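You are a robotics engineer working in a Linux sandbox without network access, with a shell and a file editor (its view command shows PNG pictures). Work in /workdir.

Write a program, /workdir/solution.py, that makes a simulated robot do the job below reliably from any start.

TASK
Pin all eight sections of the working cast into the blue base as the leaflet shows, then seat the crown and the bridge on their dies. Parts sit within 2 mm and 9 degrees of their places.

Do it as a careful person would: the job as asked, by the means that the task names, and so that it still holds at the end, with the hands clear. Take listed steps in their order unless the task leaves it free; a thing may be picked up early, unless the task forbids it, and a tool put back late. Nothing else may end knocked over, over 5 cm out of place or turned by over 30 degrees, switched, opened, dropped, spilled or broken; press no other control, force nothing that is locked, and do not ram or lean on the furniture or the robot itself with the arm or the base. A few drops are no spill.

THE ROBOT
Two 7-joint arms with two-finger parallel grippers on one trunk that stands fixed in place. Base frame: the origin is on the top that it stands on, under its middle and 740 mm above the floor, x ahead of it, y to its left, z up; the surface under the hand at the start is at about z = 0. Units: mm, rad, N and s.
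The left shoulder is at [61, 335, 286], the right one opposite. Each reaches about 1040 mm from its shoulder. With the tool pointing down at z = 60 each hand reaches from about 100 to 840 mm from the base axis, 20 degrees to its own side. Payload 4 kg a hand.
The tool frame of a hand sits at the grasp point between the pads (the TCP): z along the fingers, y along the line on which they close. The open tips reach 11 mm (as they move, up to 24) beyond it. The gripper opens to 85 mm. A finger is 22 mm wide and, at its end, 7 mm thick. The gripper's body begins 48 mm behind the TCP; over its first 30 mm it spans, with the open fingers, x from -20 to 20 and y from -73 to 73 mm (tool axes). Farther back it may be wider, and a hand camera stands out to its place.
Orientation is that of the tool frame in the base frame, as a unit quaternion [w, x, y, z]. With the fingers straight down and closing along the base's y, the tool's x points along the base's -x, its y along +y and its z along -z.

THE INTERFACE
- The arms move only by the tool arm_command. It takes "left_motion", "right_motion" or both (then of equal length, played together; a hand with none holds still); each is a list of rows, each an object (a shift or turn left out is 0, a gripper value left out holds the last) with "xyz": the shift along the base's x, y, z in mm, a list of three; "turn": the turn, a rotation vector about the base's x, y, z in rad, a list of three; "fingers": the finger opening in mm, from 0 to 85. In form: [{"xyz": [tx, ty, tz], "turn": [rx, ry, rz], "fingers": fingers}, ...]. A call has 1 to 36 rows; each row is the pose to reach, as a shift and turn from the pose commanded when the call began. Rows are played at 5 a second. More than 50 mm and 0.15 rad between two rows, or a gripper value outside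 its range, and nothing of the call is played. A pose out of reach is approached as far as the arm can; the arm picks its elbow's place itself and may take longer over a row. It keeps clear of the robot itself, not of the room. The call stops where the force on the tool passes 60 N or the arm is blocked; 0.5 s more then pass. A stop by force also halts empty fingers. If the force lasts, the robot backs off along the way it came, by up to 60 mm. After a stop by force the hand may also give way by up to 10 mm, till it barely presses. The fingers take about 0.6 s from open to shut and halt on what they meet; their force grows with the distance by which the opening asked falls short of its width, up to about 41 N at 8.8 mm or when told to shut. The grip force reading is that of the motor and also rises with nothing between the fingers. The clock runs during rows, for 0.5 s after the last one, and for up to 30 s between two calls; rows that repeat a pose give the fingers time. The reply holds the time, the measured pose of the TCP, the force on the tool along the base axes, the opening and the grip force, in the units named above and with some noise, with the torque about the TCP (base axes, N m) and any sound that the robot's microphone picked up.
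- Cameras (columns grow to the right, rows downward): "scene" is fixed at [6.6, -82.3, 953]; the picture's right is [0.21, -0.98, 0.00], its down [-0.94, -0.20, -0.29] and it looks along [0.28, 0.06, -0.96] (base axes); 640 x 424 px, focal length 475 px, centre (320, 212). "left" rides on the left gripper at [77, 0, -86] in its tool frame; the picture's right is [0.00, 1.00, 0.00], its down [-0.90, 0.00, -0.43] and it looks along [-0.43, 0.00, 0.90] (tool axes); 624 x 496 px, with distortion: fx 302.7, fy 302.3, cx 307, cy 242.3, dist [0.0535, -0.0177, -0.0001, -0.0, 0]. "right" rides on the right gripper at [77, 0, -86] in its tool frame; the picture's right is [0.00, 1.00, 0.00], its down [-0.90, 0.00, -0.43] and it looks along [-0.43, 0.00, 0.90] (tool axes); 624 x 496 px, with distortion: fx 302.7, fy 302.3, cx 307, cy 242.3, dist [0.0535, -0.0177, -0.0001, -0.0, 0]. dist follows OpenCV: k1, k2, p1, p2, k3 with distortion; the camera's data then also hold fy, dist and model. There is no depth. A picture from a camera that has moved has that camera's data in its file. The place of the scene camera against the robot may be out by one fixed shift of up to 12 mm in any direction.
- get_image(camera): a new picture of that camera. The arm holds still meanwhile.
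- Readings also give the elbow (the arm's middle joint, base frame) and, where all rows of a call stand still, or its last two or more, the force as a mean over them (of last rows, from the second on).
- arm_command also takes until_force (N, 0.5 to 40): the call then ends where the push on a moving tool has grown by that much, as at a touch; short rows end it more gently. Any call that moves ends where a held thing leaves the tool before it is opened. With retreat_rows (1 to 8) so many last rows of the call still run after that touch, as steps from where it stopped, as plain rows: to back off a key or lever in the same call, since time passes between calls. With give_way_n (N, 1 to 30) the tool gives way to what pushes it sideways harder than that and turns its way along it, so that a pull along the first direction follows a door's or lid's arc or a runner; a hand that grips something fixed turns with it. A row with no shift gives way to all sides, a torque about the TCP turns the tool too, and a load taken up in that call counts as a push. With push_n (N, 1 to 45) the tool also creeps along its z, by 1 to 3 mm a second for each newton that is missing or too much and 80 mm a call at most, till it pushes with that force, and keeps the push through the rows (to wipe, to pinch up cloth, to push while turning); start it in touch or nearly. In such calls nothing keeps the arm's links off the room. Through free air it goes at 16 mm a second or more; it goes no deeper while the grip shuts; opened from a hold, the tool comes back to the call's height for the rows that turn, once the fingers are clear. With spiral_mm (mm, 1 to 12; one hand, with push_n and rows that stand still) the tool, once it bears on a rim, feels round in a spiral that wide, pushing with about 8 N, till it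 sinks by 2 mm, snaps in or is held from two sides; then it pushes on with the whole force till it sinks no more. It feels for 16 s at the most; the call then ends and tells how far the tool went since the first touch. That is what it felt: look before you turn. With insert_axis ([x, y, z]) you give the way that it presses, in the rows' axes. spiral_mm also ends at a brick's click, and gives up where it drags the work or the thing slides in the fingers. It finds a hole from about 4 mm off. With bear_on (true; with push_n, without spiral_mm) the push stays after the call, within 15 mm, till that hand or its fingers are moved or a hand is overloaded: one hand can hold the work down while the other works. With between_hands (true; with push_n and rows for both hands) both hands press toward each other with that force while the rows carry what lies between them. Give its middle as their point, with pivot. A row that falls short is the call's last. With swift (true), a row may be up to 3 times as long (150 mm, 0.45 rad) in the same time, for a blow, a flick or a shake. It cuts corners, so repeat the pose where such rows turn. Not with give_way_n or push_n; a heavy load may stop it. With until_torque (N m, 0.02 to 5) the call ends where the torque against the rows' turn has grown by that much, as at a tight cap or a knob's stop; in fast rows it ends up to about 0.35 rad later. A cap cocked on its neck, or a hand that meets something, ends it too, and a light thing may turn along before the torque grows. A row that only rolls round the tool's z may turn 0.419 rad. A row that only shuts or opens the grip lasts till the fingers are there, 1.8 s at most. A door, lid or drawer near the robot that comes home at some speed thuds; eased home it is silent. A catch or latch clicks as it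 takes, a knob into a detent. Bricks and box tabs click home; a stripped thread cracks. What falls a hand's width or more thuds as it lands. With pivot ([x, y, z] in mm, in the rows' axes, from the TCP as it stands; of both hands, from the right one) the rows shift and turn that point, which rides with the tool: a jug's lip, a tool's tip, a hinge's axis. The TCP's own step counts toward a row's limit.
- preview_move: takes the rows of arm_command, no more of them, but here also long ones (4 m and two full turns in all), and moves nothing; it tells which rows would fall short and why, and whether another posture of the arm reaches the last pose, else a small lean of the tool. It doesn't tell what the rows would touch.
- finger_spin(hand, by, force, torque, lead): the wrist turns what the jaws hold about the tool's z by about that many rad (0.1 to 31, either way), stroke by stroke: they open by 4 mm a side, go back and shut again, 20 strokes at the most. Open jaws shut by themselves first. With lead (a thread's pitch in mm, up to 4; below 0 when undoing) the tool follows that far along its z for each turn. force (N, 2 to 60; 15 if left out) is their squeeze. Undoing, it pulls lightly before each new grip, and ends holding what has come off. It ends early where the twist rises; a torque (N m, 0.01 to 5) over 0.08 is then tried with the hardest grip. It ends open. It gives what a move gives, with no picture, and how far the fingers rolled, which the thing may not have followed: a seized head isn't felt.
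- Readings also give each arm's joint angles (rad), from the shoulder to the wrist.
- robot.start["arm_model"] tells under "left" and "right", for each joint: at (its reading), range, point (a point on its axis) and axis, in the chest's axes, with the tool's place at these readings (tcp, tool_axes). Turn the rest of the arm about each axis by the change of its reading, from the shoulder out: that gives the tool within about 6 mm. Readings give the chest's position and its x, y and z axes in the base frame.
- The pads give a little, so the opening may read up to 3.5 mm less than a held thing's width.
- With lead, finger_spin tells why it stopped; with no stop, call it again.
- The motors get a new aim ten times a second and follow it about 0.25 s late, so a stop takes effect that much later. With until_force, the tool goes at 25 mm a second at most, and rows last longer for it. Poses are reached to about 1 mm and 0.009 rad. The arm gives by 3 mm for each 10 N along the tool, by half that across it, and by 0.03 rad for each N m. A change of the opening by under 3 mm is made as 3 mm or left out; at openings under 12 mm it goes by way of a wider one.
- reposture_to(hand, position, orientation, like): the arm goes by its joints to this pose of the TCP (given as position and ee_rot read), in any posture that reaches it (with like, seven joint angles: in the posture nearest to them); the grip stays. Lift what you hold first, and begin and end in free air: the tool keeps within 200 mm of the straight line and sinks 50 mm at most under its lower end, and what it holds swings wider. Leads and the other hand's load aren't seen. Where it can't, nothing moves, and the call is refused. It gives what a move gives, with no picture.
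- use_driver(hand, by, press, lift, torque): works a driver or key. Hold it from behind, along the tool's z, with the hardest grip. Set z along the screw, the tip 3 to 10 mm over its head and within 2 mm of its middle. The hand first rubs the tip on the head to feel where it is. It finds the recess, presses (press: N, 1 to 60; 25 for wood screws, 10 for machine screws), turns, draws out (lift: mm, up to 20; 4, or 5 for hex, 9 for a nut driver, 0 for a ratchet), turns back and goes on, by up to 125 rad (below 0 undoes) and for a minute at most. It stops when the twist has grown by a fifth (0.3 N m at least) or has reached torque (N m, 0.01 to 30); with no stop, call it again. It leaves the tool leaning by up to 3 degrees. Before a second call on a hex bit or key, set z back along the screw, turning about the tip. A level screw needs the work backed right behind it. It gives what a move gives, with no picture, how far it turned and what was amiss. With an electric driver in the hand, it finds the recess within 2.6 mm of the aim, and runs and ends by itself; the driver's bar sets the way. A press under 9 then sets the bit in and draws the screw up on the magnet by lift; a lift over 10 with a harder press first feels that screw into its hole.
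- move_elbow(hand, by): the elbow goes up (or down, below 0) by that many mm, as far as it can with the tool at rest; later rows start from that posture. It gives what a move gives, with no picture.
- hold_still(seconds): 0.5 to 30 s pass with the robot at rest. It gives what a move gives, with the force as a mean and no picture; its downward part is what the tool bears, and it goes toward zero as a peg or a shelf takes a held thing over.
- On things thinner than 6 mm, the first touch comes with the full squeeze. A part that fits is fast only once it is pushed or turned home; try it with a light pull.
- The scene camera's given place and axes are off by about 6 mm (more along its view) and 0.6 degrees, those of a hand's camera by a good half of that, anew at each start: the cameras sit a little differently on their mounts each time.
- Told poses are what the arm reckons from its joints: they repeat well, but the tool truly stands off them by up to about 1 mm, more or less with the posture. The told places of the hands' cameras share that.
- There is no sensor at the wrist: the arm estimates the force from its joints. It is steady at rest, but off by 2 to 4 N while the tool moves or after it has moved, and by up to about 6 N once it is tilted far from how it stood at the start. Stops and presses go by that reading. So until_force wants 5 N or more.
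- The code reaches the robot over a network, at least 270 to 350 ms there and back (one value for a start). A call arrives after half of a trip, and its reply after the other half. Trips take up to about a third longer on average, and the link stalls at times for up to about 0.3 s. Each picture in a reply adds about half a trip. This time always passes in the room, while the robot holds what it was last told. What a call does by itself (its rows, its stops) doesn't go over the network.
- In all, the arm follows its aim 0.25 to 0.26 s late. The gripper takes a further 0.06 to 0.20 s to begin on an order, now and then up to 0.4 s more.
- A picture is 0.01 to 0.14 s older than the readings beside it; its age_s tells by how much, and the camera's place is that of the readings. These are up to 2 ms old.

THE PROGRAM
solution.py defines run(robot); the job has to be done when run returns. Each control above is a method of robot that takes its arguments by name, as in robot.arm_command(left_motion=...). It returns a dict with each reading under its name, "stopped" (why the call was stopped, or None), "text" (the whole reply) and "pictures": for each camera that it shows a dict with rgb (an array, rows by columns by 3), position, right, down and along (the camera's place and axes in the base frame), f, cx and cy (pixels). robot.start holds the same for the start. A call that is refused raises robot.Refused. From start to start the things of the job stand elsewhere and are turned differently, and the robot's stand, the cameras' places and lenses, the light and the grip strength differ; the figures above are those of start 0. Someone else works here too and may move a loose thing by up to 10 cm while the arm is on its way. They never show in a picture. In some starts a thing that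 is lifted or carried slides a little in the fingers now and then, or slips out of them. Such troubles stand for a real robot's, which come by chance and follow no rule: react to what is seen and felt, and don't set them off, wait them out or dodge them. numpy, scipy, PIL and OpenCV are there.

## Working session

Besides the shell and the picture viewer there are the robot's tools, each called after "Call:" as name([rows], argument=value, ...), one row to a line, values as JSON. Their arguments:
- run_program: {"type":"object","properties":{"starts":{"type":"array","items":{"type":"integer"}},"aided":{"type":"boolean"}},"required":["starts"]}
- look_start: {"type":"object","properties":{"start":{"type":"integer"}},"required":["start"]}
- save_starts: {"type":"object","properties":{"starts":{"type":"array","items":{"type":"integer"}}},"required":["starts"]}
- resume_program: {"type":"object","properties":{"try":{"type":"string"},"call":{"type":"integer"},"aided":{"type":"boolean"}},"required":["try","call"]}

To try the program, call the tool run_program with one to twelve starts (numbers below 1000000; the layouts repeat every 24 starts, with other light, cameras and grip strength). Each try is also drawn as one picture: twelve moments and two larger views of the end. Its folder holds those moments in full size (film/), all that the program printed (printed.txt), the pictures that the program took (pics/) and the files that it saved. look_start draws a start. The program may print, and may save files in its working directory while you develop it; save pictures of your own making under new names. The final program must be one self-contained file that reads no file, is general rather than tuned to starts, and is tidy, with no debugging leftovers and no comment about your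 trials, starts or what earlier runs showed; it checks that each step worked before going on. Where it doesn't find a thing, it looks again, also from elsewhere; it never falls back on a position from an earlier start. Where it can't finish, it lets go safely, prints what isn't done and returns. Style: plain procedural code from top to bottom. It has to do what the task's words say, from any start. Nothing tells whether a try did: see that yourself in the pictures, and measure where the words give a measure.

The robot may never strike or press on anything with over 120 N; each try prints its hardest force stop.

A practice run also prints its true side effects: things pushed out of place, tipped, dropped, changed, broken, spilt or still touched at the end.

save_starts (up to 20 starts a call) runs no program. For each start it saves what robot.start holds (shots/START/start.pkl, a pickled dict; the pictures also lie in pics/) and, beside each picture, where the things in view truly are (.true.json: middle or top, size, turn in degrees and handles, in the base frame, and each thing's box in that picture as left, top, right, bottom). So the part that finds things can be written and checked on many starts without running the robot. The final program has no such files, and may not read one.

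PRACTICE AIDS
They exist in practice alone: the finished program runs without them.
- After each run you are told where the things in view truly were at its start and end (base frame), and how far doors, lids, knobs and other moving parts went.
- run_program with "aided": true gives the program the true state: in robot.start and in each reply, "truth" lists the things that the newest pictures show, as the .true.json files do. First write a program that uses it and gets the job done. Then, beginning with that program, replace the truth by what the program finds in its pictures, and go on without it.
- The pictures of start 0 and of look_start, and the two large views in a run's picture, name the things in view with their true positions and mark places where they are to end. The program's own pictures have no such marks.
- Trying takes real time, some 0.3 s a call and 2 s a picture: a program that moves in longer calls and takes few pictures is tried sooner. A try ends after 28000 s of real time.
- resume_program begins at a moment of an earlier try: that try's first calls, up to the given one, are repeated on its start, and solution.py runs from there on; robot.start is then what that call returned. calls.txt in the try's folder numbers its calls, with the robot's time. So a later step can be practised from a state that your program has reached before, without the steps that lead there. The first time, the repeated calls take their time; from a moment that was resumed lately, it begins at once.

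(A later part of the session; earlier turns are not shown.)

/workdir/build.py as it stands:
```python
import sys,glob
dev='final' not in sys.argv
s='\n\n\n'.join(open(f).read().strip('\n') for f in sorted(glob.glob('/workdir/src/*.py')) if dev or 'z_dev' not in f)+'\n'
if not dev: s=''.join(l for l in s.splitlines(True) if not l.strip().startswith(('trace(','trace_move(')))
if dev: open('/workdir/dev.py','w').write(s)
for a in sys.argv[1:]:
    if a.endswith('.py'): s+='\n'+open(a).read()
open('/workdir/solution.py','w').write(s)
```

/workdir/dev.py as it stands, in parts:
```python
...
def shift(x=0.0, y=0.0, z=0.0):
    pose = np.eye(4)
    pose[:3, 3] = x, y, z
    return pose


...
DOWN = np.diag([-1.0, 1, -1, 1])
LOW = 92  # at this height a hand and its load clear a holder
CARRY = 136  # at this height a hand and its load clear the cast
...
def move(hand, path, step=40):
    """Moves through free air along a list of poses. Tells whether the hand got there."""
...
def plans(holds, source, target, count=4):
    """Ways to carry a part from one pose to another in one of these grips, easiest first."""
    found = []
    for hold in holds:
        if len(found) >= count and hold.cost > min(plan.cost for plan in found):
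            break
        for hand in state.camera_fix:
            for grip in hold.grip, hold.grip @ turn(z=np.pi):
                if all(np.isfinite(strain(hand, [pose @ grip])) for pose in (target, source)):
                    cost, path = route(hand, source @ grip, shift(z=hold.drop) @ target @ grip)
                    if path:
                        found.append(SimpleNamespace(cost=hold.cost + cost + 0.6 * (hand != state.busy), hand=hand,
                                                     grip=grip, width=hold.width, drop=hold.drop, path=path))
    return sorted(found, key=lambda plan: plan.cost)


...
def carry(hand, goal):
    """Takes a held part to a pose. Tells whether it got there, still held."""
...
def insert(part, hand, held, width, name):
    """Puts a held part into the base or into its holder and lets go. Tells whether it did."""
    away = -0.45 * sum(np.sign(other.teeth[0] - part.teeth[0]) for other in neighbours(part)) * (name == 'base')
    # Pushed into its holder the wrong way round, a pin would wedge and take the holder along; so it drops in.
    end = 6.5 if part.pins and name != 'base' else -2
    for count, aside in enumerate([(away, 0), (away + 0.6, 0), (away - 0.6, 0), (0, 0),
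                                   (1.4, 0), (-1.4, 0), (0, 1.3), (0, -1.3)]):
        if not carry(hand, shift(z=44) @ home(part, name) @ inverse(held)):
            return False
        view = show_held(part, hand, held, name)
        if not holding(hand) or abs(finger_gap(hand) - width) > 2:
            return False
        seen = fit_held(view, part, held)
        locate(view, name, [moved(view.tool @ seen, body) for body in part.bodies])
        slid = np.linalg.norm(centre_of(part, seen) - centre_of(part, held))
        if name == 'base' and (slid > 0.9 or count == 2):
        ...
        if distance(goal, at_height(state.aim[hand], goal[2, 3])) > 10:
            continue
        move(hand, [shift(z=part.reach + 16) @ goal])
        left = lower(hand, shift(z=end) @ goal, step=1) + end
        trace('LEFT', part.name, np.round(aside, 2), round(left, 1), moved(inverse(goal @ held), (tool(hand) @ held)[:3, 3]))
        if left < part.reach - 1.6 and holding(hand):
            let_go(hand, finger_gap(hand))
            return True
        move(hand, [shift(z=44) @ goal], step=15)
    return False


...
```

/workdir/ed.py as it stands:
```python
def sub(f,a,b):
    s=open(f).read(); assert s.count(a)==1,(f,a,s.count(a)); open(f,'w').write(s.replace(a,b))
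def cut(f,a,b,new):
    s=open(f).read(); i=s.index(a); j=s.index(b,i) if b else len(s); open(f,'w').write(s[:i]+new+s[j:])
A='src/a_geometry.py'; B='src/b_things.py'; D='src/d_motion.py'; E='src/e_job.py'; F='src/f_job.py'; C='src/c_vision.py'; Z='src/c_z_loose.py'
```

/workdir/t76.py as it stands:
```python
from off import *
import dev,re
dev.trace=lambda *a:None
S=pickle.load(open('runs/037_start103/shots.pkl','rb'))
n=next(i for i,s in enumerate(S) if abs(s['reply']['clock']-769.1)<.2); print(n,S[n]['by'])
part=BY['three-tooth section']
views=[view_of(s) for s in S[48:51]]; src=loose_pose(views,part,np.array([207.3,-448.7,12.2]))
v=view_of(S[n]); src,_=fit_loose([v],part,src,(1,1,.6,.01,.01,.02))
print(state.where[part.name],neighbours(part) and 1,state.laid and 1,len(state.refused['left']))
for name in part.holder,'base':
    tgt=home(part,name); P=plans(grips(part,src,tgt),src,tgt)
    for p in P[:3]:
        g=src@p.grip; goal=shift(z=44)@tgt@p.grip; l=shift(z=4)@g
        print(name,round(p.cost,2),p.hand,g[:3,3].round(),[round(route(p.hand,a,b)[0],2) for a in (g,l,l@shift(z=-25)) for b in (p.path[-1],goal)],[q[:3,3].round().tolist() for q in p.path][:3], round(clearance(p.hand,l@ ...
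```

```bash
cd /workdir; cat src/c_z_loose.py; cat src/a_geometry.py
```

```text
# ---------------------------------------------------------------- finding a part that lies loose

def colour_at(view, part, points):
    """Which points show a loose part's colour, and which of them can't be judged from this view."""
    taken = (view.free < 1).astype(np.uint8)
    for name in SKIN:
        for body in bodies_of(name)[1:]:
            cv2.fillConvexPoly(taken, cv2.convexHull(project(view, moved(state.place[name], body)).astype(np.int32)), 1)
    pixels = project(view, points)
    unknown = sample(1 - cv2.dilate(taken, np.ones((7, 7))), pixels) < 1
    for body in supports():
        unknown |= hidden(points, view.camera[:3, 3], body)
    return (sample(view.shade['ivory' if part.name == 'bridge' else 'yellow'], pixels) > 0.5) & ~unknown, unknown


def stray_spots(views, part, middle):
    """Places round a middle where a part's colour shows though no part should be, likeliest first."""
    flat = middle[:2] + lattice(260, 260, 3)
    points = np.c_[flat, ground(flat) + 5]
    seen, unknown = np.reshape([colour_at(view, part, points) for view in views], (-1, 2, len(flat))).sum(0)
    x, y, _ = moved(inverse(state.place['leaflet']), points).T
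    share = seen / (len(views) - unknown + 0.5) * ((y < 0) | (np.abs(x) > 260))
    share = share.reshape(int(np.sqrt(len(flat))), -1)
    score = (cv2.GaussianBlur(share, (0, 0), 1.5) - 0.7 * cv2.GaussianBlur(share, (0, 0), 10)).ravel()
    spots = []
    while len(spots) < 3 and score.max() > 0.08:
        spots.append(points[score.argmax()])
        trace('spot', spots[-1], round(score.max(), 2))
        score[np.linalg.norm(points - spots[-1], axis=1) < 30] = 0
    return spots


def extents(view, part, spot):
    """Planes that wall in a loose part as one view shows it: normals, offsets from a spot, and which surely touch."""
    flat = lattice(40, 40, 0.5)
    masks = colour_at(view, part, spot + np.insert(flat, 2, 0, axis=1))
    seen, unknown = (mask.reshape(161, 161).astype(np.uint8) for mask in masks)
    labels = cv2.connectedComponents(cv2.morphologyEx(seen, cv2.MORPH_CLOSE, np.ones((5, 5))))[1].ravel()
    votes = np.bincount(labels, np.exp(-(flat ** 2).sum(1) / 150) * (labels > 0))
    blob = labels == votes.argmax()
    if votes.max() < 20:
        return np.zeros((0, 3)), np.zeros(0), np.zeros(0, bool)
    around = np.arange(24) * np.pi / 12
    ways, ray = np.c_[np.cos(around), np.sin(around)], spot - view.camera[:3, 3]
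    reach = flat[blob] @ ways.T
    cut = cv2.dilate(unknown, np.ones((7, 7))).ravel()[blob] > 0
    return np.c_[ways, -ways @ ray[:2] / ray[2]], reach.max(0) - 0.3, ~cut[reach.argmax(0)]


def hull_of(part, bodies):
    """The outermost corners of a part's bodies and pins, taken from its centre."""
    corners = moved(inverse(part.centre), np.vstack(bodies + part.pins))
    return corners[ConvexHull(corners).vertices]


def rests(part):
    """The ways in which a part can lie on the table, as poses of its centre, lowest first."""
    faces = ConvexHull(hull_of(part, part.bodies)).equations
    poses = []
    for face in faces[np.argsort(-faces[:, 3])]:
        down, height = face[:3], -face[3]
        steady = (faces @ np.r_[height * down, 1]).max() < 0.2
        if steady and all(pose[2, :3] @ down > -0.99 for pose in poses):
            poses.append(shift(z=height))
            poses[-1][:3, :3] = Rotation.align_vectors([(0, 0, -1)], [down])[0].as_matrix()
    return poses


def rough_poses(walls, part, spot, resting):
    """Poses of a part's centre, each turned differently, in which it fills the walls; resting flat or not."""
    normals, offsets, sure = walls
    if resting:
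        poses = np.array([turn(z=yaw) @ pose for pose in rests(part) for yaw in np.radians(range(0, 360, 5))])
    else:
        poses = np.array([turn(*vector) for vector in Rotation.random(20000, random_state=0).as_rotvec()])
    corners = hull_of(part, part.bodies[:-1] if part.kind == 'die' else part.bodies)
    gaps = offsets - np.array([(normals @ pose[:3, :3] @ corners.T).max(1) for pose in poses])
    # Besides the place, the width of the blurred fringe round the part is unknown.
    slopes = np.c_[normals, np.ones(len(normals))]
    fits = gaps[:, sure] @ np.linalg.pinv(np.vstack([slopes[sure], np.diag([0.3, 0.3, 0.3, 3])]))[:, :-4].T
    misses = gaps - fits @ slopes.T
    costs = np.log1p(np.where(sure, misses, np.maximum(misses, 0)) ** 2).mean(1)
    places = spot + fits[:, :3]
    if resting:
        levels = poses[:, 2, 3:] + [0, *[body[:, 2].max() for body in supports()]]
        z = levels[np.arange(len(poses)), np.abs(levels - places[:, 2:]).argmin(1)]
        costs += 0.01 * (z - places[:, 2]) ** 2 + 0.2 * np.log(poses[:, 2, 3])
        places[:, 2] = z
    poses[:, :3, 3] = places
    found = []
    while len(found) < 12:
        found.append(poses[costs.argmin()])
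        costs[(poses[:, :3, :3] * found[-1][:3, :3]).sum((1, 2)) > 1 + 2 * np.cos(0.45)] = np.inf
    return found


def openings(part, wider=0.0):
    """Thin lids on the openings of a cap. Their rims show clearly when it lies upturned."""
    lids = []
    for tooth in part.on_teeth if part.kind == 'cap' else ():
        size = TEETH[abs(tooth) - 1, 3:5] * 0.83 - 1.25 + wider
        lid = loft((*size, CAP_RIM - 0.02, 0), (*size, CAP_RIM - 0.05, 0), power=2.8)
        lids.append(moved(inverse(at_height(part.seat, 0)) @ at_tooth(tooth), lid))
    return lids


def hollow(views, part, pose):
    """How much darker it is inside the openings of an upturned cap than on their rims."""
    rings = [moved(pose, np.vstack(openings(part, wider))) for wider in (0.6, -0.6)]
    rim, inside = ([np.log(sample(view.rgb, project(view, ring)) + 12) for view in views] for ring in rings)
    return np.mean(rim) - np.mean(inside)


def sunk(part, pose):
    """How deep a part in this pose would reach into the table or what stands on it."""
    corners = moved(pose, np.vstack(part.bodies))
    planes = [ConvexHull(body).equations for body in supports()] + [np.array([(0, 0, 1, 0)])]
    return max(-(corners @ faces[:, :3].T + faces[:, 3]).max(1).min() for faces in planes)


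def fit_loose(views, part, pose, doubt, reaches=(4, 2.5, 1.5)):
    """Like fit_outline for a loose part, with the doubt given along and about the room's axes."""
    frame = shift(*centre_of(part, pose))
    own = inverse(frame) @ pose
    bodies = [moved(own, body) for body in part.bodies + part.pins + openings(part)]
    frame, share = fit_outline(views, frame, doubt, bodies, all_bodies(), reaches)
    return frame @ own, share


def loose_pose(views, part, spot):
    """The likeliest pose of a loose part near a spot, or None. A pose that has proved wrong counts less."""
    walls = [np.concatenate(lists) for lists in zip(*[extents(view, part, spot) for view in views])]
    best = 0.3, None
    for resting in (True, False) if walls and walls[2].sum() >= 12 else ():
        doubt = (2, 2, 0.3, 0.04, 0.04, 0.1) if resting else (2, 2, 2, 0.15, 0.15, 0.15)
        for rough in rough_poses(walls, part, spot, resting):
            pose, score = fit_loose(views, part, rough @ inverse(part.centre), doubt)
            score -= 0.12 * (not resting) + 0.1 * max(sunk(part, pose) - 1, 0)
            if state.misfit is not None and angle(pose, state.misfit) < 0.5:
                score -= 0.1
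            if part.kind == 'cap' and pose[2, 2] < -0.8:
                score += np.clip(hollow(views, part, pose) - 0.1, -0.15, 0.2)
            best = max(best, (score, pose), key=lambda item: item[0])
    trace('LOOSE', round(best[0], 2), best[1] is not None and (centre_of(part, best[1]).round(1), round(np.degrees(np.arccos(best[1][2, 2]))), round(np.degrees(yaw_of(best[1])))))
    return best[1]
"""Pins the eight sections of a working cast into its base, then seats crown and bridge.

Lengths are in mm and angles in rad. A pose is a 4 x 4 matrix; without a word
on its frame it is given in the robot's base frame.
"""
import re
from itertools import product
from types import SimpleNamespace

import cv2
import numpy as np
from scipy.interpolate import CubicSpline
from scipy.optimize import least_squares
from scipy.spatial import ConvexHull, KDTree
from scipy.spatial.transform import Rotation

state = SimpleNamespace()


# ---------------------------------------------------------------- poses

def shift(x=0.0, y=0.0, z=0.0):
    pose = np.eye(4)
    pose[:3, 3] = x, y, z
    return pose


def turn(x=0.0, y=0.0, z=0.0):
    """The pose that turns by the rotation vector (x, y, z)."""
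    pose = np.eye(4)
    pose[:3, :3] = cv2.Rodrigues(np.array([x, y, z], float))[0]
    return pose


def nudge(six):
    """The pose for a shift and a rotation vector."""
    return shift(*six[:3]) @ turn(*six[3:])


def level(x, y, z, yaw):
    return shift(x, y, z) @ turn(z=yaw)


def inverse(pose):
    return np.linalg.inv(pose)


def moved(pose, points):
    return np.asarray(points, float) @ pose[:3, :3].T + pose[:3, 3]


def rotation_vector(pose):
    return Rotation.from_matrix(pose[:3, :3]).as_rotvec()


def yaw_of(pose):
    return np.arctan2(pose[1, 0], pose[0, 0])


def wrapped(angle):
    return (angle + np.pi) % (2 * np.pi) - np.pi


def distance(one, other):
    return np.linalg.norm(one[:3, 3] - other[:3, 3])


def angle(one, other):
    return 2 * np.arcsin(min(np.linalg.norm((one - other)[:3, :3]) / np.sqrt(8), 1))


def at_height(pose, z):
    return shift(z=z - pose[2, 3]) @ pose


def between(start, goal, share):
    """The pose that lies a share of the way from one to another."""
    pose = turn(*share * rotation_vector(goal @ inverse(start))) @ start
    pose[:3, 3] = start[:3, 3] + share * (goal - start)[:3, 3]
    return pose


# ---------------------------------------------------------------- shapes
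# A body is a convex solid, given by its corners.

def lattice(half_x, half_y, step=2.0):
    """Points in rows and columns that fill a rectangle round the origin."""
    return np.mgrid[-half_x:half_x + 0.1:step, -half_y:half_y + 0.1:step].reshape(2, -1).T


def box(middle, size):
    corners = np.array([(x, y, z) for x in (-1, 1) for y in (-1, 1) for z in (-1, 1)])
    return middle + corners * np.array(size) / 2


def loft(*rings, power=2.0, count=16):
    """The body through level rings (half x, half y, z, y of the middle); a power over 2 squares them."""
    around = np.arange(count) * 2 * np.pi / count
    unit = np.c_[np.cos(around), np.sin(around)]
    unit /= np.linalg.norm(unit, power, axis=1, keepdims=True)
    return np.vstack([np.c_[unit * (a, b) + (0, y), np.full(count, z)] for a, b, z, y in rings])


def skin(bodies, step):
    """Points all over the faces of bodies, about a step apart."""
    points = []
    for body in bodies:
        for corners in body[ConvexHull(body).simplices]:
            count = 1 + int(np.linalg.norm(corners - np.roll(corners, 1, 0), axis=1).max() / step)
            near, far = np.triu_indices(count + 1)
            points.append(np.c_[near, far - near, count - far] @ corners / count)
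    points = np.vstack(points)
    return points[np.unique(np.round(points / step), axis=0, return_index=True)[1]]
```

```bash
cd /workdir; cat src/b_things.py
```

```text
# ---------------------------------------------------------------- the things
# The base's frame lies on its top, midway between the red and the green dot, with the
# front teeth toward -y. A holder's frame lies on the table under its middle. A part's
# frame lies level with the underside of the blocks, midway between its pins, with x along
# the arch and the cheek side toward -y. Teeth count from the front, those at -x below zero.

BASE_TOP = 62.0
HOLDER_TOP = 18.0
HOLDERS = 'left holder', 'right holder'
LEAFLET_LEAN = 0.49
BASE_RIM = np.array([(39.85, 37.65), (45.95, 9.05), (31.1, -31.65), (10.15, -46.55),
                     (-10.15, -46.55), (-31.1, -31.65), (-45.95, 9.05), (-39.85, 37.65)], np.float32)
DOTS = np.array([(-19.08, 0, 0), (18.98, 0, 0), (14.32, -13.84, 0)])

# For each tooth: x and y of its middle, the length of arch that it takes up, half its length
# and thickness, its height, the shares of length and thickness left at its top, and its lean.
TEETH = np.array([(5.05, -35.71, 9.52, 4.59, 2.00, 25.9, 0.96, 0.43, -1.2),
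                  (13.00, -32.07, 8.32, 3.61, 2.44, 24.2, 0.96, 0.36, -1.1),
                  (19.27, -26.42, 8.99, 4.15, 3.69, 25.2, 0.34, 0.10, -1.1),
                  (24.14, -19.33, 8.23, 3.73, 4.78, 22.8, 0.61, 0.77, 0.2),
                  (27.47, -11.73, 8.26, 3.68, 4.73, 22.7, 0.74, 0.77, 0.2),
                  (29.95, -2.01, 11.73, 5.48, 5.85, 22.0, 0.84, 0.80, 0.1),
                  (31.04, 9.69, 11.76, 5.50, 5.95, 22.0, 0.81, 0.75, 0.3),
                  (31.68, 21.43, 11.74, 5.41, 6.04, 22.0, 0.83, 0.71, 0.3)])
# Half widths and heights of a block's cross-section, and half the width of a saw cut.
BLOCKS = {'teeth': ((7.3, 0), (7.3, 9.35), (6.13, 14.1), (4.1, 16.4)),
          'bare': ((7.3, 0), (7.3, 9.35), (6.13, 13.0), (4.1, 14.9)),
          'die': ((7.3, 0), (7.3, 9.1), (5.8, 10.3), (4.35, 12.0))}
SAW_CUT = 0.37
CAP_RIM = 15.15
SWIVELS = np.radians(sorted(range(-10, 11), key=abs))
PIN = np.array([(side * x, y, z) for side in (1, -1) for x, y, z in (
    (1.5, -2.2, 0), (1.0, 2.2, 0), (1.0, -1.4, -9.5), (0.65, 1.4, -9.5), (0.5, -0.8, -11), (0.35, 0.8, -11))])


def arch_curve():
    """The line through the teeth's middles, and how far along it each tooth of one half stands."""
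    middles = np.vstack([TEETH[::-1, :2] * (-1, 1), TEETH[:, :2]])
    run = np.r_[0, np.cumsum(np.linalg.norm(np.diff(middles, axis=0), axis=1))]
    run -= run[-1] / 2
    return CubicSpline(run, middles, bc_type='natural'), run[len(TEETH):]


ARCH, TOOTH_RUN = arch_curve()


def on_arch(run):
    """The frame that lies so far along the arch from its front, with x along it."""
    return level(*ARCH(run), 0, np.arctan2(*ARCH(run, 1)[::-1]))


def at_tooth(tooth):
    return on_arch(np.sign(tooth) * TOOTH_RUN[abs(tooth) - 1])


def tooth_bodies(tooth, ground_down):
    """A whole tooth, or the stump of a die, in the base's frame."""
    a, b, top, top_a, top_b, lean = TEETH[abs(tooth) - 1, 3:]
    if ground_down:
        rings = [[(0.63 * a, 0.68 * b, 12.0, 0), (0.82 * a, 0.84 * b, 15.85, 0)],
                 [(0.82 * a - 0.8, 0.84 * b - 0.9, 15.85, 0), (0.53 * a, 0.56 * b, 20.3, 0),
                  (0.44 * a, 0.49 * b, 20.8, 0)]]
    else:
        rings = [[(0.81 * a, 0.88 * b, CAP_RIM, 0), (a, b, 7.65 + 0.49 * top, 0),
                  (a * (0.72 + 0.28 * top_a), b * (0.72 + 0.28 * top_b), 2.85 + 0.81 * top, 0.6 * lean),
                  (a * top_a, b * top_b, top, lean)]]
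    return [moved(at_tooth(tooth), loft(*stack, power=3.7)) for stack in rings]


def pinch(points, aside=0.0, depth=np.inf, half=11.0):
    """Where pads that close along y meet a part's skin: the middle, the width, and the lesser area of contact."""
    across = points[(np.abs(points[:, 0] - aside) < half) & (points[:, 2] < depth), 1]
    if len(across) < 20:
        return 0, 0, 0
    low, high = across.min(), across.max()
    return (low + high) / 2, high - low, 0.64 * min((across < low + 0.6).sum(), (across > high - 0.6).sum())


def make_part(name, kind, teeth, pins, holder, slot):
    """One part: its shape, its slot in a holder and its seat in the base.

    pins names the teeth that have a pin under them or, for a cap, a die. reach tells how far
    above its seat a part first meets the base or its dies; middle is the frame in which pads lie flat on it.
    """
    ends = np.r_[0, np.cumsum(TEETH[:, 2])]
    cuts = [np.sign(tooth) * ends[abs(tooth) - back] for tooth in teeth for back in (0, 1)]
    runs = np.linspace(min(cuts) + SAW_CUT, max(cuts) - SAW_CUT, 2 * (1 + int(np.ptp(cuts) / 9)) + 1)
    bodies = []
    if kind != 'cap':
        profile = [(0, side * y, z) for side in (1, -1) for y, z in BLOCKS[kind]]
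        bodies += [np.vstack([moved(on_arch(run), profile) for run in runs[n:n + 3]])
                   for n in range(0, len(runs) - 1, 2)]
    if kind != 'bare':
        bodies += [body for tooth in teeth for body in tooth_bodies(tooth, kind == 'die')]
    seat = between(at_tooth(pins[0]), at_tooth(pins[-1]), 0.5)
    bodies = [moved(inverse(seat), body) for body in bodies]
    points = skin(bodies, 0.8)
    waist = inverse(seat) @ on_arch(runs.mean()) @ shift(z=18.4 if kind == 'cap' else 4.7)
    frames = [waist @ turn(z=yaw) for yaw in SWIVELS]
    rods = [] if kind == 'cap' else [moved(inverse(seat) @ at_tooth(pin), PIN) for pin in pins]
    return SimpleNamespace(
        name=name, kind=kind, teeth=teeth, holder=holder, seat=shift(z=1.0 * (kind == 'cap')) @ seat,
        reach=4.6 if kind == 'cap' else 11.0,
        slot=shift(slot[0], slot[1] - 0.15, HOLDER_TOP - 5 * (kind == 'cap')),
        middle=min(frames, key=lambda frame: round(pinch(moved(inverse(frame), points))[1], 1)),
        bodies=bodies, pins=rods, on_teeth=pins,
        skin=points, whole=skin(bodies + rods, 0.8), centre=shift(*points.mean(0)))


# In the order of the leaflet's steps: large sections, small sections, restorations.
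PARTS = [
    make_part('two-molar section', 'teeth', (7, 8), (7, 8), 'right holder', (30, 24)),
    make_part('single molar section', 'teeth', (-7,), (-7,), 'left holder', (52, -24)),
    make_part('three-tooth section', 'teeth', (-5, -4, -3), (-5, -3), 'right holder', (52, -24)),
    make_part('incisor section', 'teeth', (-2, -1, 1, 2, 3), (-2, 3), 'left holder', (0, -24)),
    make_part('blue die', 'die', (4,), (4,), 'left holder', (-30, 24)),
    make_part('toothless section', 'bare', (5,), (5,), 'right holder', (0, -24)),
    make_part('green die', 'die', (6,), (6,), 'left holder', (-52, -24)),
    make_part('red die', 'die', (-6,), (-6,), 'right holder', (-30, 24)),
    make_part('crown', 'cap', (-6,), (-6,), 'left holder', (30, 24)),
    make_part('bridge', 'cap', (4, 5, 6), (4, 6), 'right holder', (-52, -24)),
]
# The darkest points of the pin holes, as they show from above.
HOLES = {tooth: moved(at_tooth(tooth), (0, -0.15, -0.66)) for part in PARTS for tooth in part.on_teeth}


def holder_body():
    """A holder's block, with rounded corners and bevelled edges."""
    arc = np.radians(np.arange(0, 91, 22.5))
    rings = []
    for inset, z in (2.6, 0), (0, 2.6), (0, HOLDER_TOP - 0.65), (0.65, HOLDER_TOP - 0.02):
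        corner = (64.85, 35.9) + (6 - inset) * np.c_[np.cos(arc), np.sin(arc)]
        for signs in (1, 1), (-1, 1), (1, -1), (-1, -1):
            rings.append(np.c_[corner * signs, np.full(len(arc), z)])
    return np.vstack(rings)


def peg_bodies(cap):
    """The pegs on which a cap waits, in its holder's frame."""
    peg = loft((3, 3, 6, 0), (1.8, 1.8, 20, 0))
    return [moved(cap.slot @ inverse(cap.seat) @ at_tooth(tooth), peg) for tooth in cap.on_teeth]


HOLDER = holder_body()
SLAB = np.vstack([np.c_[BASE_RIM * size, np.full(8, z)] for size, z in ((0.985, -0.02), (1, -0.7), (1, -16.2))])
STAND = [loft((radius, radius, top, -3.4), (radius, radius, bottom, -3.4), count=32)
         for radius, top, bottom in ((56.3, -16.2, -22), (28, -22, -50), (55, -50, -BASE_TOP))]
SKIN = {cap.holder: skin([HOLDER] + peg_bodies(cap), 1.8) for cap in PARTS if cap.kind == 'cap'}
SKIN['base'] = skin([SLAB] + STAND, 1.8)
LEAFLET_FOOT = (lattice(210, 30) + (0, 30)) @ [(1, 0, 0), (0, np.sin(LEAFLET_LEAN), np.cos(LEAFLET_LEAN))]
# A fence, in the base's frame, that keeps the hands from whatever stands at the back of the table.
FENCE = np.insert(lattice(600, 60, 10), 1, 240, axis=1)


# state.place holds the poses of the base, the holders and the leaflet. state.where tells for each
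# part whether it is on the base or on its holder; it is None for a part that is held or lies loose.

def parts_on(name):
    return [part for part in PARTS if state.where[part.name] == name]


def neighbours(part):
    """The seated parts right beside a part's seat."""
    return [other for other in parts_on('base') if np.abs(np.subtract.outer(other.teeth, part.teeth)).min() == 1]


def fitting(part, name):
    """The pose of a part that sits in the base or in its holder, in that thing's frame."""
    return part.seat if name == 'base' else part.slot


def home(part, name):
    """The pose of a part that sits in the base or in its holder."""
    return state.place[name] @ fitting(part, name)


def centre_of(part, pose):
    return (pose @ part.centre)[:3, 3]


def bodies_of(name):
    """The base or a holder with the parts on it, in its own frame."""
    parts = [moved(fitting(part, name), body) for part in parts_on(name) for body in part.bodies]
    return [SLAB if name == 'base' else HOLDER] + parts


def all_bodies(but=None):
    """All that stands on the work place, but for the base or one holder."""
    bodies = [moved(state.place[name], body) for name in SKIN if name != but for body in bodies_of(name)]
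    return bodies + [moved(state.place['base'], body) for body in STAND]


def supports():
    """The bodies on which a loose part can lie, lowest first."""
    return ([moved(state.place[name], HOLDER) for name in HOLDERS]
            + [moved(state.place['base'], body) for body in (STAND[0], SLAB)])


def ground(points):
    """The height of the table, or of what stands on it, under each point."""
    heights = np.zeros(len(points))
    for body in supports():
        sides = ConvexHull(body[:, :2]).equations
        heights[(points[:, :2] @ sides[:, :2].T + sides[:, 2]).max(1) < 0] = body[:, 2].max()
    return heights
```

```bash
cd /workdir; cat src/c_vision.py
```

```text
# ---------------------------------------------------------------- pictures

def look(hand):
    """Takes a picture with the hand's camera."""
    return make_view(hand, state.robot.get_image(camera=hand)['pictures'][hand])


def camera_pose(picture):
    pose = shift(*picture['position'])
    pose[:3, :3] = Rotation.from_matrix(np.transpose([picture[k] for k in ('right', 'down', 'along')])).as_matrix()
    return pose


def make_view(hand, picture):
    """A picture with its camera's pose, which is tied to the tool's so that both share one frame."""
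    pose = camera_pose(picture) @ inverse(state.mount[hand])
    pose[:3, 3] = tool(hand)[:3, 3]
    view = SimpleNamespace(
        hand=hand, rgb=picture['rgb'].astype(np.float32), tool=pose, mount=pose @ state.mount[hand],
        camera=pose @ state.mount[hand] @ nudge(state.camera_fix.get(hand, np.zeros(6))), dist=picture['dist'],
        focal=np.array([picture['f'], picture['fy']]), centre=np.array([picture['cx'], picture['cy']]))
    view.shade = shades(view.rgb)
    view.free = np.ones(view.rgb.shape[:2], np.float32)
    for body in finger_shapes(finger_gap(hand)):
        hull = cv2.convexHull(project(view, moved(view.tool, body)).astype(np.int32))
        cv2.fillConvexPoly(view.free, hull, 0)
    view.free = cv2.erode(view.free, np.ones((7, 7) if hand in state.camera_fix else (21, 21)))
    return view


def finger_shapes(gap):
    """Convex bodies, in the tool's frame, that cover the gripper as its camera sees it."""
    bodies = [box((0, 0, -62), (42, 150, 26))]
    for side in 1, -1:
        tip = box((0, side * (gap / 2 + 3.7), tip_reach(gap) - 19), (22, 7.4, 38))
        link = box((0, side * (gap / 2 + 10), tip_reach(gap) - 24), (15, 10, 34))
        knuckle = box((0, side * (gap / 4 + 32), -45), (38, 52, 40))
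        bodies += [tip, np.vstack([link, knuckle])]
    return bodies


def tip_reach(gap):
    """How far the fingertips stand beyond the tool's centre point."""
    return np.sqrt(57.2 ** 2 - (gap / 2 - 5.5) ** 2) - 33.2


def project(view, points, camera=None):
    """The pixels at which points show."""
    seen = moved(inverse(view.camera if camera is None else camera), points)
    flat = seen[..., :2] / np.maximum(seen[..., 2:], 1)
    square = np.minimum((flat ** 2).sum(-1, keepdims=True), 3)
    return flat * (1 + view.dist[0] * square + view.dist[1] * square ** 2) * view.focal + view.centre


def sample(image, pixels):
    """An image's values at pixels, which needn't be whole; zero outside it."""
    pixels = np.asarray(pixels, np.float32)
    flat = pixels.reshape(len(pixels), -1, 2)
    values = cv2.remap(image, flat[..., 0], flat[..., 1], cv2.INTER_LINEAR)
    return values.reshape(pixels.shape[:-1] + image.shape[2:])


def shades(rgb):
    """Maps from 0 to 1 of the shades that matter, judged against the light grey table."""
    logs = np.log(cv2.GaussianBlur(rgb, (0, 0), 0.7) + 12)
    light = logs.mean(2)
    bright = light > np.percentile(light, 70)
    warm = logs[..., 0] - logs[..., 2]
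    warm -= np.median(warm[bright])
    light -= np.median(light[bright])
    spot = cv2.morphologyEx(light, cv2.MORPH_BLACKHAT, np.ones((9, 9)))
    tint = cv2.morphologyEx(cv2.GaussianBlur(np.maximum(warm, 0), (0, 0), 1), cv2.MORPH_TOPHAT, np.ones((41, 41)))
    return {'blue': np.clip((-warm - 0.08) / 0.2, 0, 1) * (light > -0.9),
            'yellow': np.clip((warm - 0.2) / 0.4, 0, 1) * (logs[..., 0] - logs[..., 1] < 0.75),
            'ivory': np.clip(tint / 0.1, 0, 1) * (warm < 0.35),
            'dark': np.clip((-light - 0.35) / 0.4, 0, 1),
            'spot': np.clip(spot / 0.4, 0, 1)}


# ---------------------------------------------------------------- finding things roughly
# A pattern is a list of layers. A layer names a shade and a height, and holds points
# of the thing's own frame with weights: above zero where the shade should show.

def layer(shade, z, points, inside, weight=1.0):
    return shade, z, points, weight * (inside / max(inside.sum(), 1) - ~inside / (~inside).sum())


def under(points, name, margin, but=None):
    """Which points of the base's or a holder's plan lie within a margin of the parts on it."""
    covered = np.zeros(len(points), bool)
    for part in parts_on(name):
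        if part.name != but:
            covered |= KDTree(moved(fitting(part, name), part.skin)[:, :2]).query(points)[0] < margin
    return covered


def open_marks():
    """The base's dots and those of its holes that are still open."""
    filled = [hole for part in parts_on('base') for hole in part.on_teeth]
    return np.vstack([DOTS] + [place for hole, place in HOLES.items() if hole not in filled])


def base_pattern():
    """The blue slab with its dots, its open holes and the parts on it."""
    points = lattice(56, 56)
    points = points[np.hypot(*points.T) < 57]
    depth = np.array([cv2.pointPolygonTest(BASE_RIM, tuple(p), True) for p in points])
    covered, yellow = under(points, 'base', 5), under(points, 'base', 1)
    top = points[(depth > 3) & ~covered]
    spots = (np.abs(top[:, None] - open_marks()[:, :2]) <= 2).all(2).any(1)
    pattern = [layer('blue', BASE_TOP - 5, points[~covered], depth[~covered] > 0),
               layer('spot', BASE_TOP, top, spots, 0.7 * (1 - covered[depth > 0].mean()) ** 2)]
    return pattern + [layer('yellow', BASE_TOP + 10, points, yellow, 3 * yellow.mean())] * bool(yellow.any())


def holder_pattern(name):
    """The dark block with the parts on it."""
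    points = lattice(85, 55)
    top = (np.abs(points) < (71, 42)).all(1)
    covered, yellow = under(points, name, 1), under(points, name, 1, but='bridge')
    pattern = [layer('dark', HOLDER_TOP - 8, points[~covered], top[~covered])]
    return pattern + [layer('yellow', HOLDER_TOP + 10, points[top], yellow[top])] * bool(yellow.any())


def leaflet_pattern():
    """Rows across the leaflet's sloping face, with the spans of its coloured pictures."""
    rows = [('blue', 240, [(-172, -90)]), ('blue', 205, [(-162, -100)]), ('blue', 115, [(-20, 24)]),
            ('blue', 98, [(-20, 18), (92, 170)]), ('blue', 68, [(110, 152)]),
            ('yellow', 72, [(-22, 24), (98, 110), (153, 166)]), ('yellow', 40, [(115, 146)]),
            ('dark', 25, [(-28, 28)])]
    x = np.arange(-200.0, 201, 3)
    return [layer(shade, up * np.cos(LEAFLET_LEAN), np.c_[x, np.full(len(x), up * np.sin(LEAFLET_LEAN))],
                  np.any([(x >= a) & (x <= b) for a, b in spans], 0)) for shade, up, spans in rows]


def match(views, pattern, middle, radius, cell, yaws, avoid=()):
    """Slides and turns a pattern over the table. Gives the best score (1 at most) and pose."""
    pad = int(max(np.hypot(*points.T).max() for _, _, points, _ in pattern) / cell) + 2
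    steps = np.arange(-int(radius / cell) - pad, int(radius / cell) + pad + 1) * cell
    grid = np.stack(np.meshgrid(middle[0] + steps, middle[1] + steps, [0], indexing='ij'), -1)[:, :, 0]
    maps = []
    for shade, z, _, _ in pattern:
        total = count = 0
        for view in views:
            pixels = project(view, grid + (0, 0, z))
            free = sample(view.free, pixels)
            total, count = total + free * (sample(view.shade[shade], pixels) - 0.5), count + free
        maps.append(cv2.GaussianBlur(total / np.maximum(count, 1), (0, 0), 0.8))
    places = grid[pad:-pad, pad:-pad, :2]
    barred = sum(9.0 * (np.linalg.norm(places - pose[:2, 3], axis=2) < 70) for pose in avoid)
    best = -np.inf, None
    for yaw in yaws:
        score = -barred
        for image, (_, _, points, weights) in zip(maps, pattern):
            kernel = np.zeros((2 * pad + 1, 2 * pad + 1), np.float32)
            cells = pad + np.round(points @ turn(z=yaw)[:2, :2].T / cell).astype(int)
            np.add.at(kernel, tuple(cells.T), weights)
            score = score + cv2.matchTemplate(image, kernel, cv2.TM_CCORR)
        at = np.unravel_index(score.argmax(), score.shape)
        if score[at] > best[0]:
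            best = score[at], level(*places[at], 0, yaw)
    return 2 * best[0] / sum(np.abs(weights).sum() for *_, weights in pattern), best[1]


def fan(pose, degrees, step=1.5):
    """Turns about the upright to either side of a pose's."""
    return yaw_of(pose) + np.radians(np.arange(-degrees, degrees + 0.01, step))


def search(views, pattern, doubt=9, avoid=()):
    """Looks for a pattern all over the table; its first guess of the turn may be doubt degrees out."""
    _, rough = match(views, pattern, (250, 0), 620, 5, np.radians(np.arange(0, 360, 6)), avoid)
    return match(views, pattern, rough[:2, 3], 15, 1.5, fan(rough, doubt))


# ---------------------------------------------------------------- measuring things

def hidden(points, eye, body):
    """Which points lie in a body or behind it."""
    planes = ConvexHull(body).equations
    near, far = planes[:, :3] @ eye + planes[:, 3] - 1e-3, points @ planes[:, :3].T + planes[:, 3] - 1e-3
    crossing = near / (near - far + 1e-12)
    enter = np.where(near > 0, np.where(far < 0, crossing, 2), 0).max(1)
    return enter <= np.where((near < 0) & (far > 0), crossing, 1).min(1)


def outline(view, pose, bodies, hiding=(), step=1.5):
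    """Points on the visible outlines of a thing's bodies, and their normals in the picture."""
    placed = [moved(pose, body) for body in bodies]
    points, normals, owners = [], [], []
    for number, body in enumerate(placed):
        pixels = project(view, body)
        order = cv2.convexHull(pixels.astype(np.float32), returnPoints=False)[:, 0]
        sides = np.roll(pixels[order], -1, 0) - pixels[order]
        lengths = np.linalg.norm(sides, axis=1) + 1e-9
        ends = np.cumsum(lengths)
        run = np.arange(step / 2, ends[-1], max(step, ends[-1] / 250))
        side = np.searchsorted(ends, run)
        rest = ((ends[side] - run) / lengths[side])[:, None]
        points.append(body[order[side]] * rest + body[np.roll(order, -1)[side]] * (1 - rest))
        normals.append((sides[:, ::-1] * (1, -1) / lengths[:, None])[side])
        owners += [number] * len(run)
    points, normals, owners = np.vstack(points), np.vstack(normals), np.array(owners)
    pixels = project(view, points)
    shown = sample(view.free, pixels) > 0.99
    for number, body in enumerate(placed + list(hiding)):
        corners = project(view, body)
        near = shown & (owners != number) & ((pixels > corners.min(0) - 1) & (pixels < corners.max(0) + 1)).all(1)
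        if near.any():
            shown[near] = ~hidden(points[near], view.camera[:3, 3], body)
    return moved(inverse(pose), points[shown]), normals[shown]


def edges(view, pixels, normals, reach):
    """Where along each normal the colour changes most steeply, and how clear that edge is, from 0 to 1."""
    steps = np.arange(-reach - 1.5, reach + 1.51, 0.25)
    profile = sample(view.rgb, pixels[:, None] + normals[:, None] * steps[:, None])
    change, steps = np.linalg.norm(profile[:, :-6] - profile[:, 6:], axis=2), steps[3:-3]
    peak = (change * np.exp(-0.35 * (steps / reach) ** 2)).argmax(1)
    height = change[np.arange(len(peak)), peak]
    weight = np.maximum(change - 0.6 * height[:, None], 0) * (np.abs(steps - steps[peak, None]) <= 1.5)
    clear = np.clip(height / (7 + 0.08 * profile.mean((1, 2))) - 1, 0, 1)
    return (weight * steps).sum(1) / (weight.sum(1) + 1e-9), clear


def fit_outline(views, pose, doubt, bodies, hiding=(), reaches=(4, 2, 1.5)):
    """Moves a thing till its outlines lie on the edges in the pictures.

    doubt tells how far its pose may be out along and about its own axes. Gives the
    new pose and the share of the outlines that then lies on an edge.
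    """
    change, doubt = np.zeros(6), np.array(doubt, float)
    for reach in reaches:
        now, traced = pose @ nudge(change * doubt), []
        for view in views:
            points, normals = outline(view, now, bodies, hiding)
            if len(points) >= 8:
                pixels = project(view, moved(now, points))
                offsets, clear = edges(view, pixels, normals, reach)
                traced.append((view, points, normals, pixels + normals * offsets[:, None], clear))
        if not traced:
            return pose, 0.0
        weights = np.concatenate([clear for *_, clear in traced])

        def misses(change):
            trial = pose @ nudge(change * doubt)
            return np.concatenate([((project(view, moved(trial, points)) - found) * normals).sum(1)
                                   for view, points, normals, found, _ in traced])

        def residuals(change):
            miss = misses(change)
            return np.r_[weights * miss / np.hypot(1, miss / (0.3 * reach)), change]

        change = least_squares(residuals, change, max_nfev=12).x
    return pose @ nudge(change * doubt), np.mean((np.abs(misses(change)) < 0.7) * weights)


def base_marks(view, base):
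    """The dots and open holes that show whole: their places on the base and their pixels."""
    patch = np.stack(np.meshgrid(*[np.arange(-6, 6.1, 0.25)] * 2, [0]), -1)[:, :, 0]
    red, green, blue = view.rgb.transpose(2, 0, 1) + 4
    # The dots are told by their hue, which shadows leave alone; the holes by their darkness.
    tones = [green / red, blue / green, (green / blue) ** 1.5] + [green + blue - 7] * len(HOLES)
    places, pixels = [], []
    for mark, tone in zip(open_marks(), tones):
        grid = project(view, moved(base, patch + mark))
        values = sample(tone, grid)
        ink = np.clip((0.7 - values / (np.percentile(values, 60) + 1e-3)) / 0.35, 0, 1)
        labels = cv2.connectedComponents((ink > 0).astype(np.uint8))[1]
        blob = (labels == labels[24, 24]) & (ink > 0)
        ring = (cv2.dilate(blob.astype(np.uint8), np.ones((7, 7))) > 0) & ~blob
        colours = sample(view.rgb, grid)[ring]
        if (8 < blob.sum() / 16 < 30 and sample(view.free, grid)[ring].min() > 0.99
                and np.mean(colours[:, 2] < 0.85 * colours[:, 0]) < 0.03):
            places.append(mark)
            pixels.append(np.average(grid[blob], 0, ink[blob]))
    return np.reshape(places, (-1, 3)), np.reshape(pixels, (-1, 2))


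def base_seen(view, hiding=()):
    """The base's pose as one view shows it, by the parts on it, its dots and its holes.

    The base is clamped fast, but the arm's own error changes a little with its posture.
    """
    base = state.place['base']
    if parts_on('base'):
        base = fit_outline([view], base, (0.5, 0.5, 1e-3, 1e-5, 1e-5, 0.004), bodies_of('base')[1:],
                           [moved(base, SLAB), *hiding], (2.5, 1.5))[0]
    places, pixels = base_marks(view, base)
    doubt = np.array([0.3, 0.3, 0, 0, 0, 0.002])

    def residuals(change):
        return np.r_[(project(view, moved(base @ nudge(change * doubt), places)) - pixels).ravel() / 0.3, change]

    return base @ nudge(least_squares(residuals, np.zeros(6), loss='soft_l1').x * doubt)


def locate(view, name, hiding=()):
    """Measures where the base or a holder stands; a holder may have been moved. Tells whether it showed."""
    if name == 'base':
        state.place[name] = base_seen(view, hiding)
        return True
    last, pattern = at_height(state.place[name], 0), holder_pattern(name)
    others = [state.place[other] for other in HOLDERS if other != name]
    _, rough = match([view], pattern, last[:2, 3], 130, 4, fan(last, 45, 5), others)
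    _, rough = match([view], pattern, rough[:2, 3], 9, 1, fan(rough, 6))
    doubt = (2, 2, 1.5 * (1.001 - view.tool[2, 2] ** 2), 1e-5, 1e-5, 0.02)  # a slanting view mixes up height and place
    fits = [fit_outline([view], pose, doubt, bodies_of(name), all_bodies(but=name) + list(hiding), (5, 2.5, 1.5))
            for pose in (last, rough)]
    pose, share = fits[1] if fits[1][1] > fits[0][1] + 0.05 else fits[0]
    trace('locate', name, (inverse(last) @ pose)[:3, 3], round(np.degrees(yaw_of(pose) - yaw_of(last)), 2), round(fits[0][1], 2), round(fits[1][1], 2))
    if share > 0.45:
        state.place[name] = pose
    return share > 0.45


def contrast(view, poses, bodies, hiding=()):
    """For poses that are turned alike: how well a thing's outlines there part different colours."""
    points, normals = outline(view, poses[len(poses) // 2], bodies, hiding)
    if len(points) < 8:
        return np.zeros(len(poses))
    pixels = project(view, np.array([moved(pose, points) for pose in poses]))
    step = np.log((sample(view.rgb, pixels - 1.3 * normals) + 12) / (sample(view.rgb, pixels + 1.3 * normals) + 12))
    light = step.mean(2)
    strength = np.linalg.norm(step - light[..., None], axis=2) / 0.25 + np.abs(light) / 1.5
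    return (strength / (strength + 1)).mean(1)


def fit_held(view, part, held):
    """The pose of a part between the fingers, in the tool's frame, from where it was thought to be.

    One picture hardly shows how deep the part sits, so that is left as it was. The less square
    the grip, the more the part may have turned.
    """
    pads = shift(z=tip_reach(finger_gap(view.hand)) - 5)
    bodies = [moved(inverse(pads) @ held, body) for body in part.bodies + part.pins]
    slides = np.arange(-8, 8.1, 0.4)
    best = -np.inf, None
    for lean in np.radians(np.arange(-24, 25, 3)):
        poses = [view.tool @ pads @ shift(x=slide) @ turn(y=lean) for slide in slides]
        scores = contrast(view, poses, bodies) - 0.05 * np.tanh(np.hypot(slides / 2.5, lean / 0.12)) - 0.4 * lean ** 2
        if scores.max() > best[0]:
            best = scores.max(), poses[scores.argmax()]
    askew = 0.06 * (1 - abs(held[1, 1] * held[2, 2]))
    doubt = (1, 0.2 + 5 * askew, 0.05, 0.002 + askew, 0.02, 0.01 + askew)
    pose, _ = fit_outline([view], best[1], doubt, bodies, reaches=(2.5, 1.5))
    trace('held', (inverse(view.tool) @ pose @ inverse(pads) @ held - held)[:3, 3], np.degrees(rotation_vector(inverse(view.tool) @ pose @ inverse(pads))), round(best[0], 2))
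    return inverse(view.tool) @ pose @ inverse(pads) @ held


def sitting(views, part, name):
    """How much better a part's outlines fit if it is home than if it stands proud or is missing."""
    if part.name == 'crown' and name != 'base':
        # It mirrors the black holder and loses its outline there, so its colour has to tell.
        top = moved(home(part, name), part.skin[part.skin[:, 2] > 21])
        return np.mean([colour_at(view, part, top)[0] for view in views]) - 0.6 if views else -1
    hiding = all_bodies()
    shares = [fit_outline(views, shift(z=z) @ home(part, name), (0.2, 0.2, 0.3, 0.005, 0.005, 0.02),
                          part.bodies, hiding, (2, 1.5))[1] for z in (0, 3, 5, 7, 9)]
    trace('sitting', part.name, len(views), np.array(shares))
    return shares[0] - max(0.33, *shares[1:])


def fit_camera(views):
    """Finds how the camera sits on its mount, and the base's pose, from views of the base.

    Gives both and the typical miss in pixels, or None if too few marks showed.
    """
    base, marked = state.place['base'], []
    for view in views:
        _, seen = match([view], base_pattern(), base[:2, 3], 18, 1, fan(base, 3, 1))
        places, pixels = base_marks(view, seen @ shift(z=BASE_TOP))
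        if len(places) >= 3:
            marked.append((view, places, pixels))
    if len(marked) < 3:
        return None
    doubt = np.r_[[5] * 3, [0.01] * 3, 10, 10, 0.2, 1e-4, 1e-4, 0.05, ([0.2] * 3 + [0.001] * 3) * len(marked)]

    def misses(change):
        fix, offset, *jitters = (change * doubt).reshape(-1, 6)
        return np.vstack([project(view, moved(base @ nudge(offset), places), view.mount @ nudge(fix + jitter))
                          - pixels for (view, places, pixels), jitter in zip(marked, jitters)]).ravel()

    change = least_squares(lambda c: np.r_[misses(c) / 0.15, c], np.zeros(len(doubt)), loss='soft_l1').x
    fix, offset = (change * doubt)[:12].reshape(2, 6)
    return fix, base @ nudge(offset), np.median(np.abs(misses(change)))
```

```bash
cd /workdir; export OMP_NUM_THREADS=1; python - <<'EOF'
from ed import *
sub(D,"LOW = 92  #","HOVER = 44  # a held part is looked at this far above its seat\nLOW = 92  #")
sub(E,"for pose in (target, source)):\n                    cost, path","for pose in (target, shift(z=HOVER) @ target, source)):\n                    cost, path")
sub(F,"carry(hand, shift(z=44) @ home","carry(hand, shift(z=HOVER) @ home")
sub(F,"move(hand, [shift(z=44) @ goal], step=15)","move(hand, [shift(z=HOVER) @ goal], step=15)")
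EOF
grep -n "HOVER" src/*.py; awk 'length>120 && !/trace\(/' src/[a-f]*.py; python build.py; python t76.py; time python fake.py 0:24
```

```text
src/d_motion.py:7:HOVER = 44  # a held part is looked at this far above its seat
src/e_job.py:174:                if all(np.isfinite(strain(hand, [pose @ grip])) for pose in (target, shift(z=HOVER) @ target, source)):
src/f_job.py:134:        if not carry(hand, shift(z=HOVER) @ home(part, name) @ inverse(held)):
src/f_job.py:159:        move(hand, [shift(z=HOVER) @ goal], step=15)
52 grasp
None [] 1 0
0 |two r0.8|sin r1.1|thr l2.2|inc r3.3|blu r1.8|too l2.5|gre r2.5|red r1.9|cro r2.3|bri l3.2 26s
1 Hr l0.8|two l0.8|sin r1.7|thr r1.6|inc r2.9|blu r3.3|too r1.9|gre r2.8|red r1.9|cro r2.8|bri r2.6 50s
2 Hr r1.8|two r2.3x|sin l2.1|thr l2.7|inc l2.7|blu l1.8|too l2.5|gre l1.9|red l2.1|cro l2.3|bri l2.6 61s
3 Hr l2.5|two l1.5|sin l1.1|thr l2.9|inc l2.7|blu l1.8|too l2.6|gre l2.2|red l1.9|cro l2.3|bri l3.0 49s
4 |two r0.8|sin l1.9|thr r3.1|inc l3.3|blu l1.8|too r2.5|gre l2.5|red l3.0|cro l2.3|bri r3.6 32s
5 |two r1.3|sin l2.3|thr l2.7|inc l2.7|blu l1.8|too l2.5|gre l1.9|red l1.9|cro l2.3|bri l2.6 34s
6 Hr l1.9|two l0.8|sin l1.1|thr l2.5|inc l3.2|blu l1.8|too l1.9|gre r2.5|red r2.2|cro r2.3|bri r2.6 63s
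7 Hl l3.3|two r1.4|sin r1.6|thr r2.1|inc l3.3|blu l1.8|too r2.5|gre r2.8|red r2.1|cro r2.3|bri r2.6 60s
8 |two r2.3x|sin r1.4|thr l3.2|inc l2.7|blu l1.8|too l2.4|gre l1.9|red l2.3|cro l2.3|bri l2.6 33s
9 Hr r1.8|two r1.7|sin r1.1|thr l3.9|inc l2.7|blu l1.8|too l3.1|gre l1.9|red l2.8|cro l2.3|bri l3.5 57s
10 |two r0.9|sin r1.1|thr r2.7|inc l3.3|blu l1.8|too l3.3|gre l1.9|red l2.7|cro l2.3|bri l3.6 30s
11 |two r0.9|sin l1.7|thr r3.0|inc l3.3|blu l1.8|too r2.9|gre l2.5|red l2.9|cro l2.3|bri r4.0 36s
12 |two r0.8|sin r1.3|thr r2.5|inc l3.3|blu l1.8|too l2.2|gre l1.9|red l1.9|cro l2.3|bri l2.6 28s
13 |two r1.3|sin r1.1|thr l3.7|inc l2.7|blu l1.8|too l2.8|gre l1.9|red l2.5|cro l2.3|bri l3.0 27s
14 Hr l1.6|two l1.2|sin l1.1|thr l2.0|inc l2.7|blu l1.8|too l1.9|gre l1.9|red l1.9|cro l2.3|bri l2.6 50s
15 |two r1.1|sin l1.7|thr r2.6|inc l3.3|blu l1.8|too l2.8|gre l1.9|red r2.5|cro r2.9|bri l3.6 29s
16 Hl Hl l4.9x|two l1.1|sin l2.1|thr l2.8|inc l2.7|blu l1.8|too r2.5|gre l2.5|red l1.9|cro l2.6|bri l2.7 39s
17 Hr l2.0|two l0.8|sin l2.1|thr l1.9|inc l2.8|blu l1.8|too l1.9|gre l2.2|red l1.9|cro l2.3|bri l2.6 40s
18 Hl l4.4x|two l0.8|sin l2.4x|thr r2.2|inc r5.8x|blu l2.6|too l1.9|gre l2.2|red l2.3|cro l2.9|bri l2.6 55s
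19 Hr l1.4|two l0.8|sin l1.1|thr l1.6|inc l2.7|blu l1.8|too l1.9|gre l1.9|red l1.9|cro l2.3|bri l2.9 48s
20 |two l0.8|sin r1.7|thr r1.6|inc r3.7|blu l2.9|too l1.9|gre r3.4|red r1.9|cro r2.8|bri r2.6 28s
21 Hl r3.7|two r1.4|sin r1.1|thr l3.3|inc l2.7|blu l1.8|too l2.5|gre l1.9|red l2.4|cro l2.3|bri l2.6 53s
22 Hl l4.1x|two l0.8|sin r1.7|thr r1.6|inc r3.8|blu l2.5|too l1.9|gre l1.9|red r2.5|cro r2.3|bri r2.6 47s
23 |two r0.8|sin l1.7|thr r2.6|inc l3.3|blu l1.8|too r2.5|gre l2.5|red l2.3|cro l2.3|bri l3.0 24s
real	8m23.151s
user	16m29.325s
sys	0m0.290s
```

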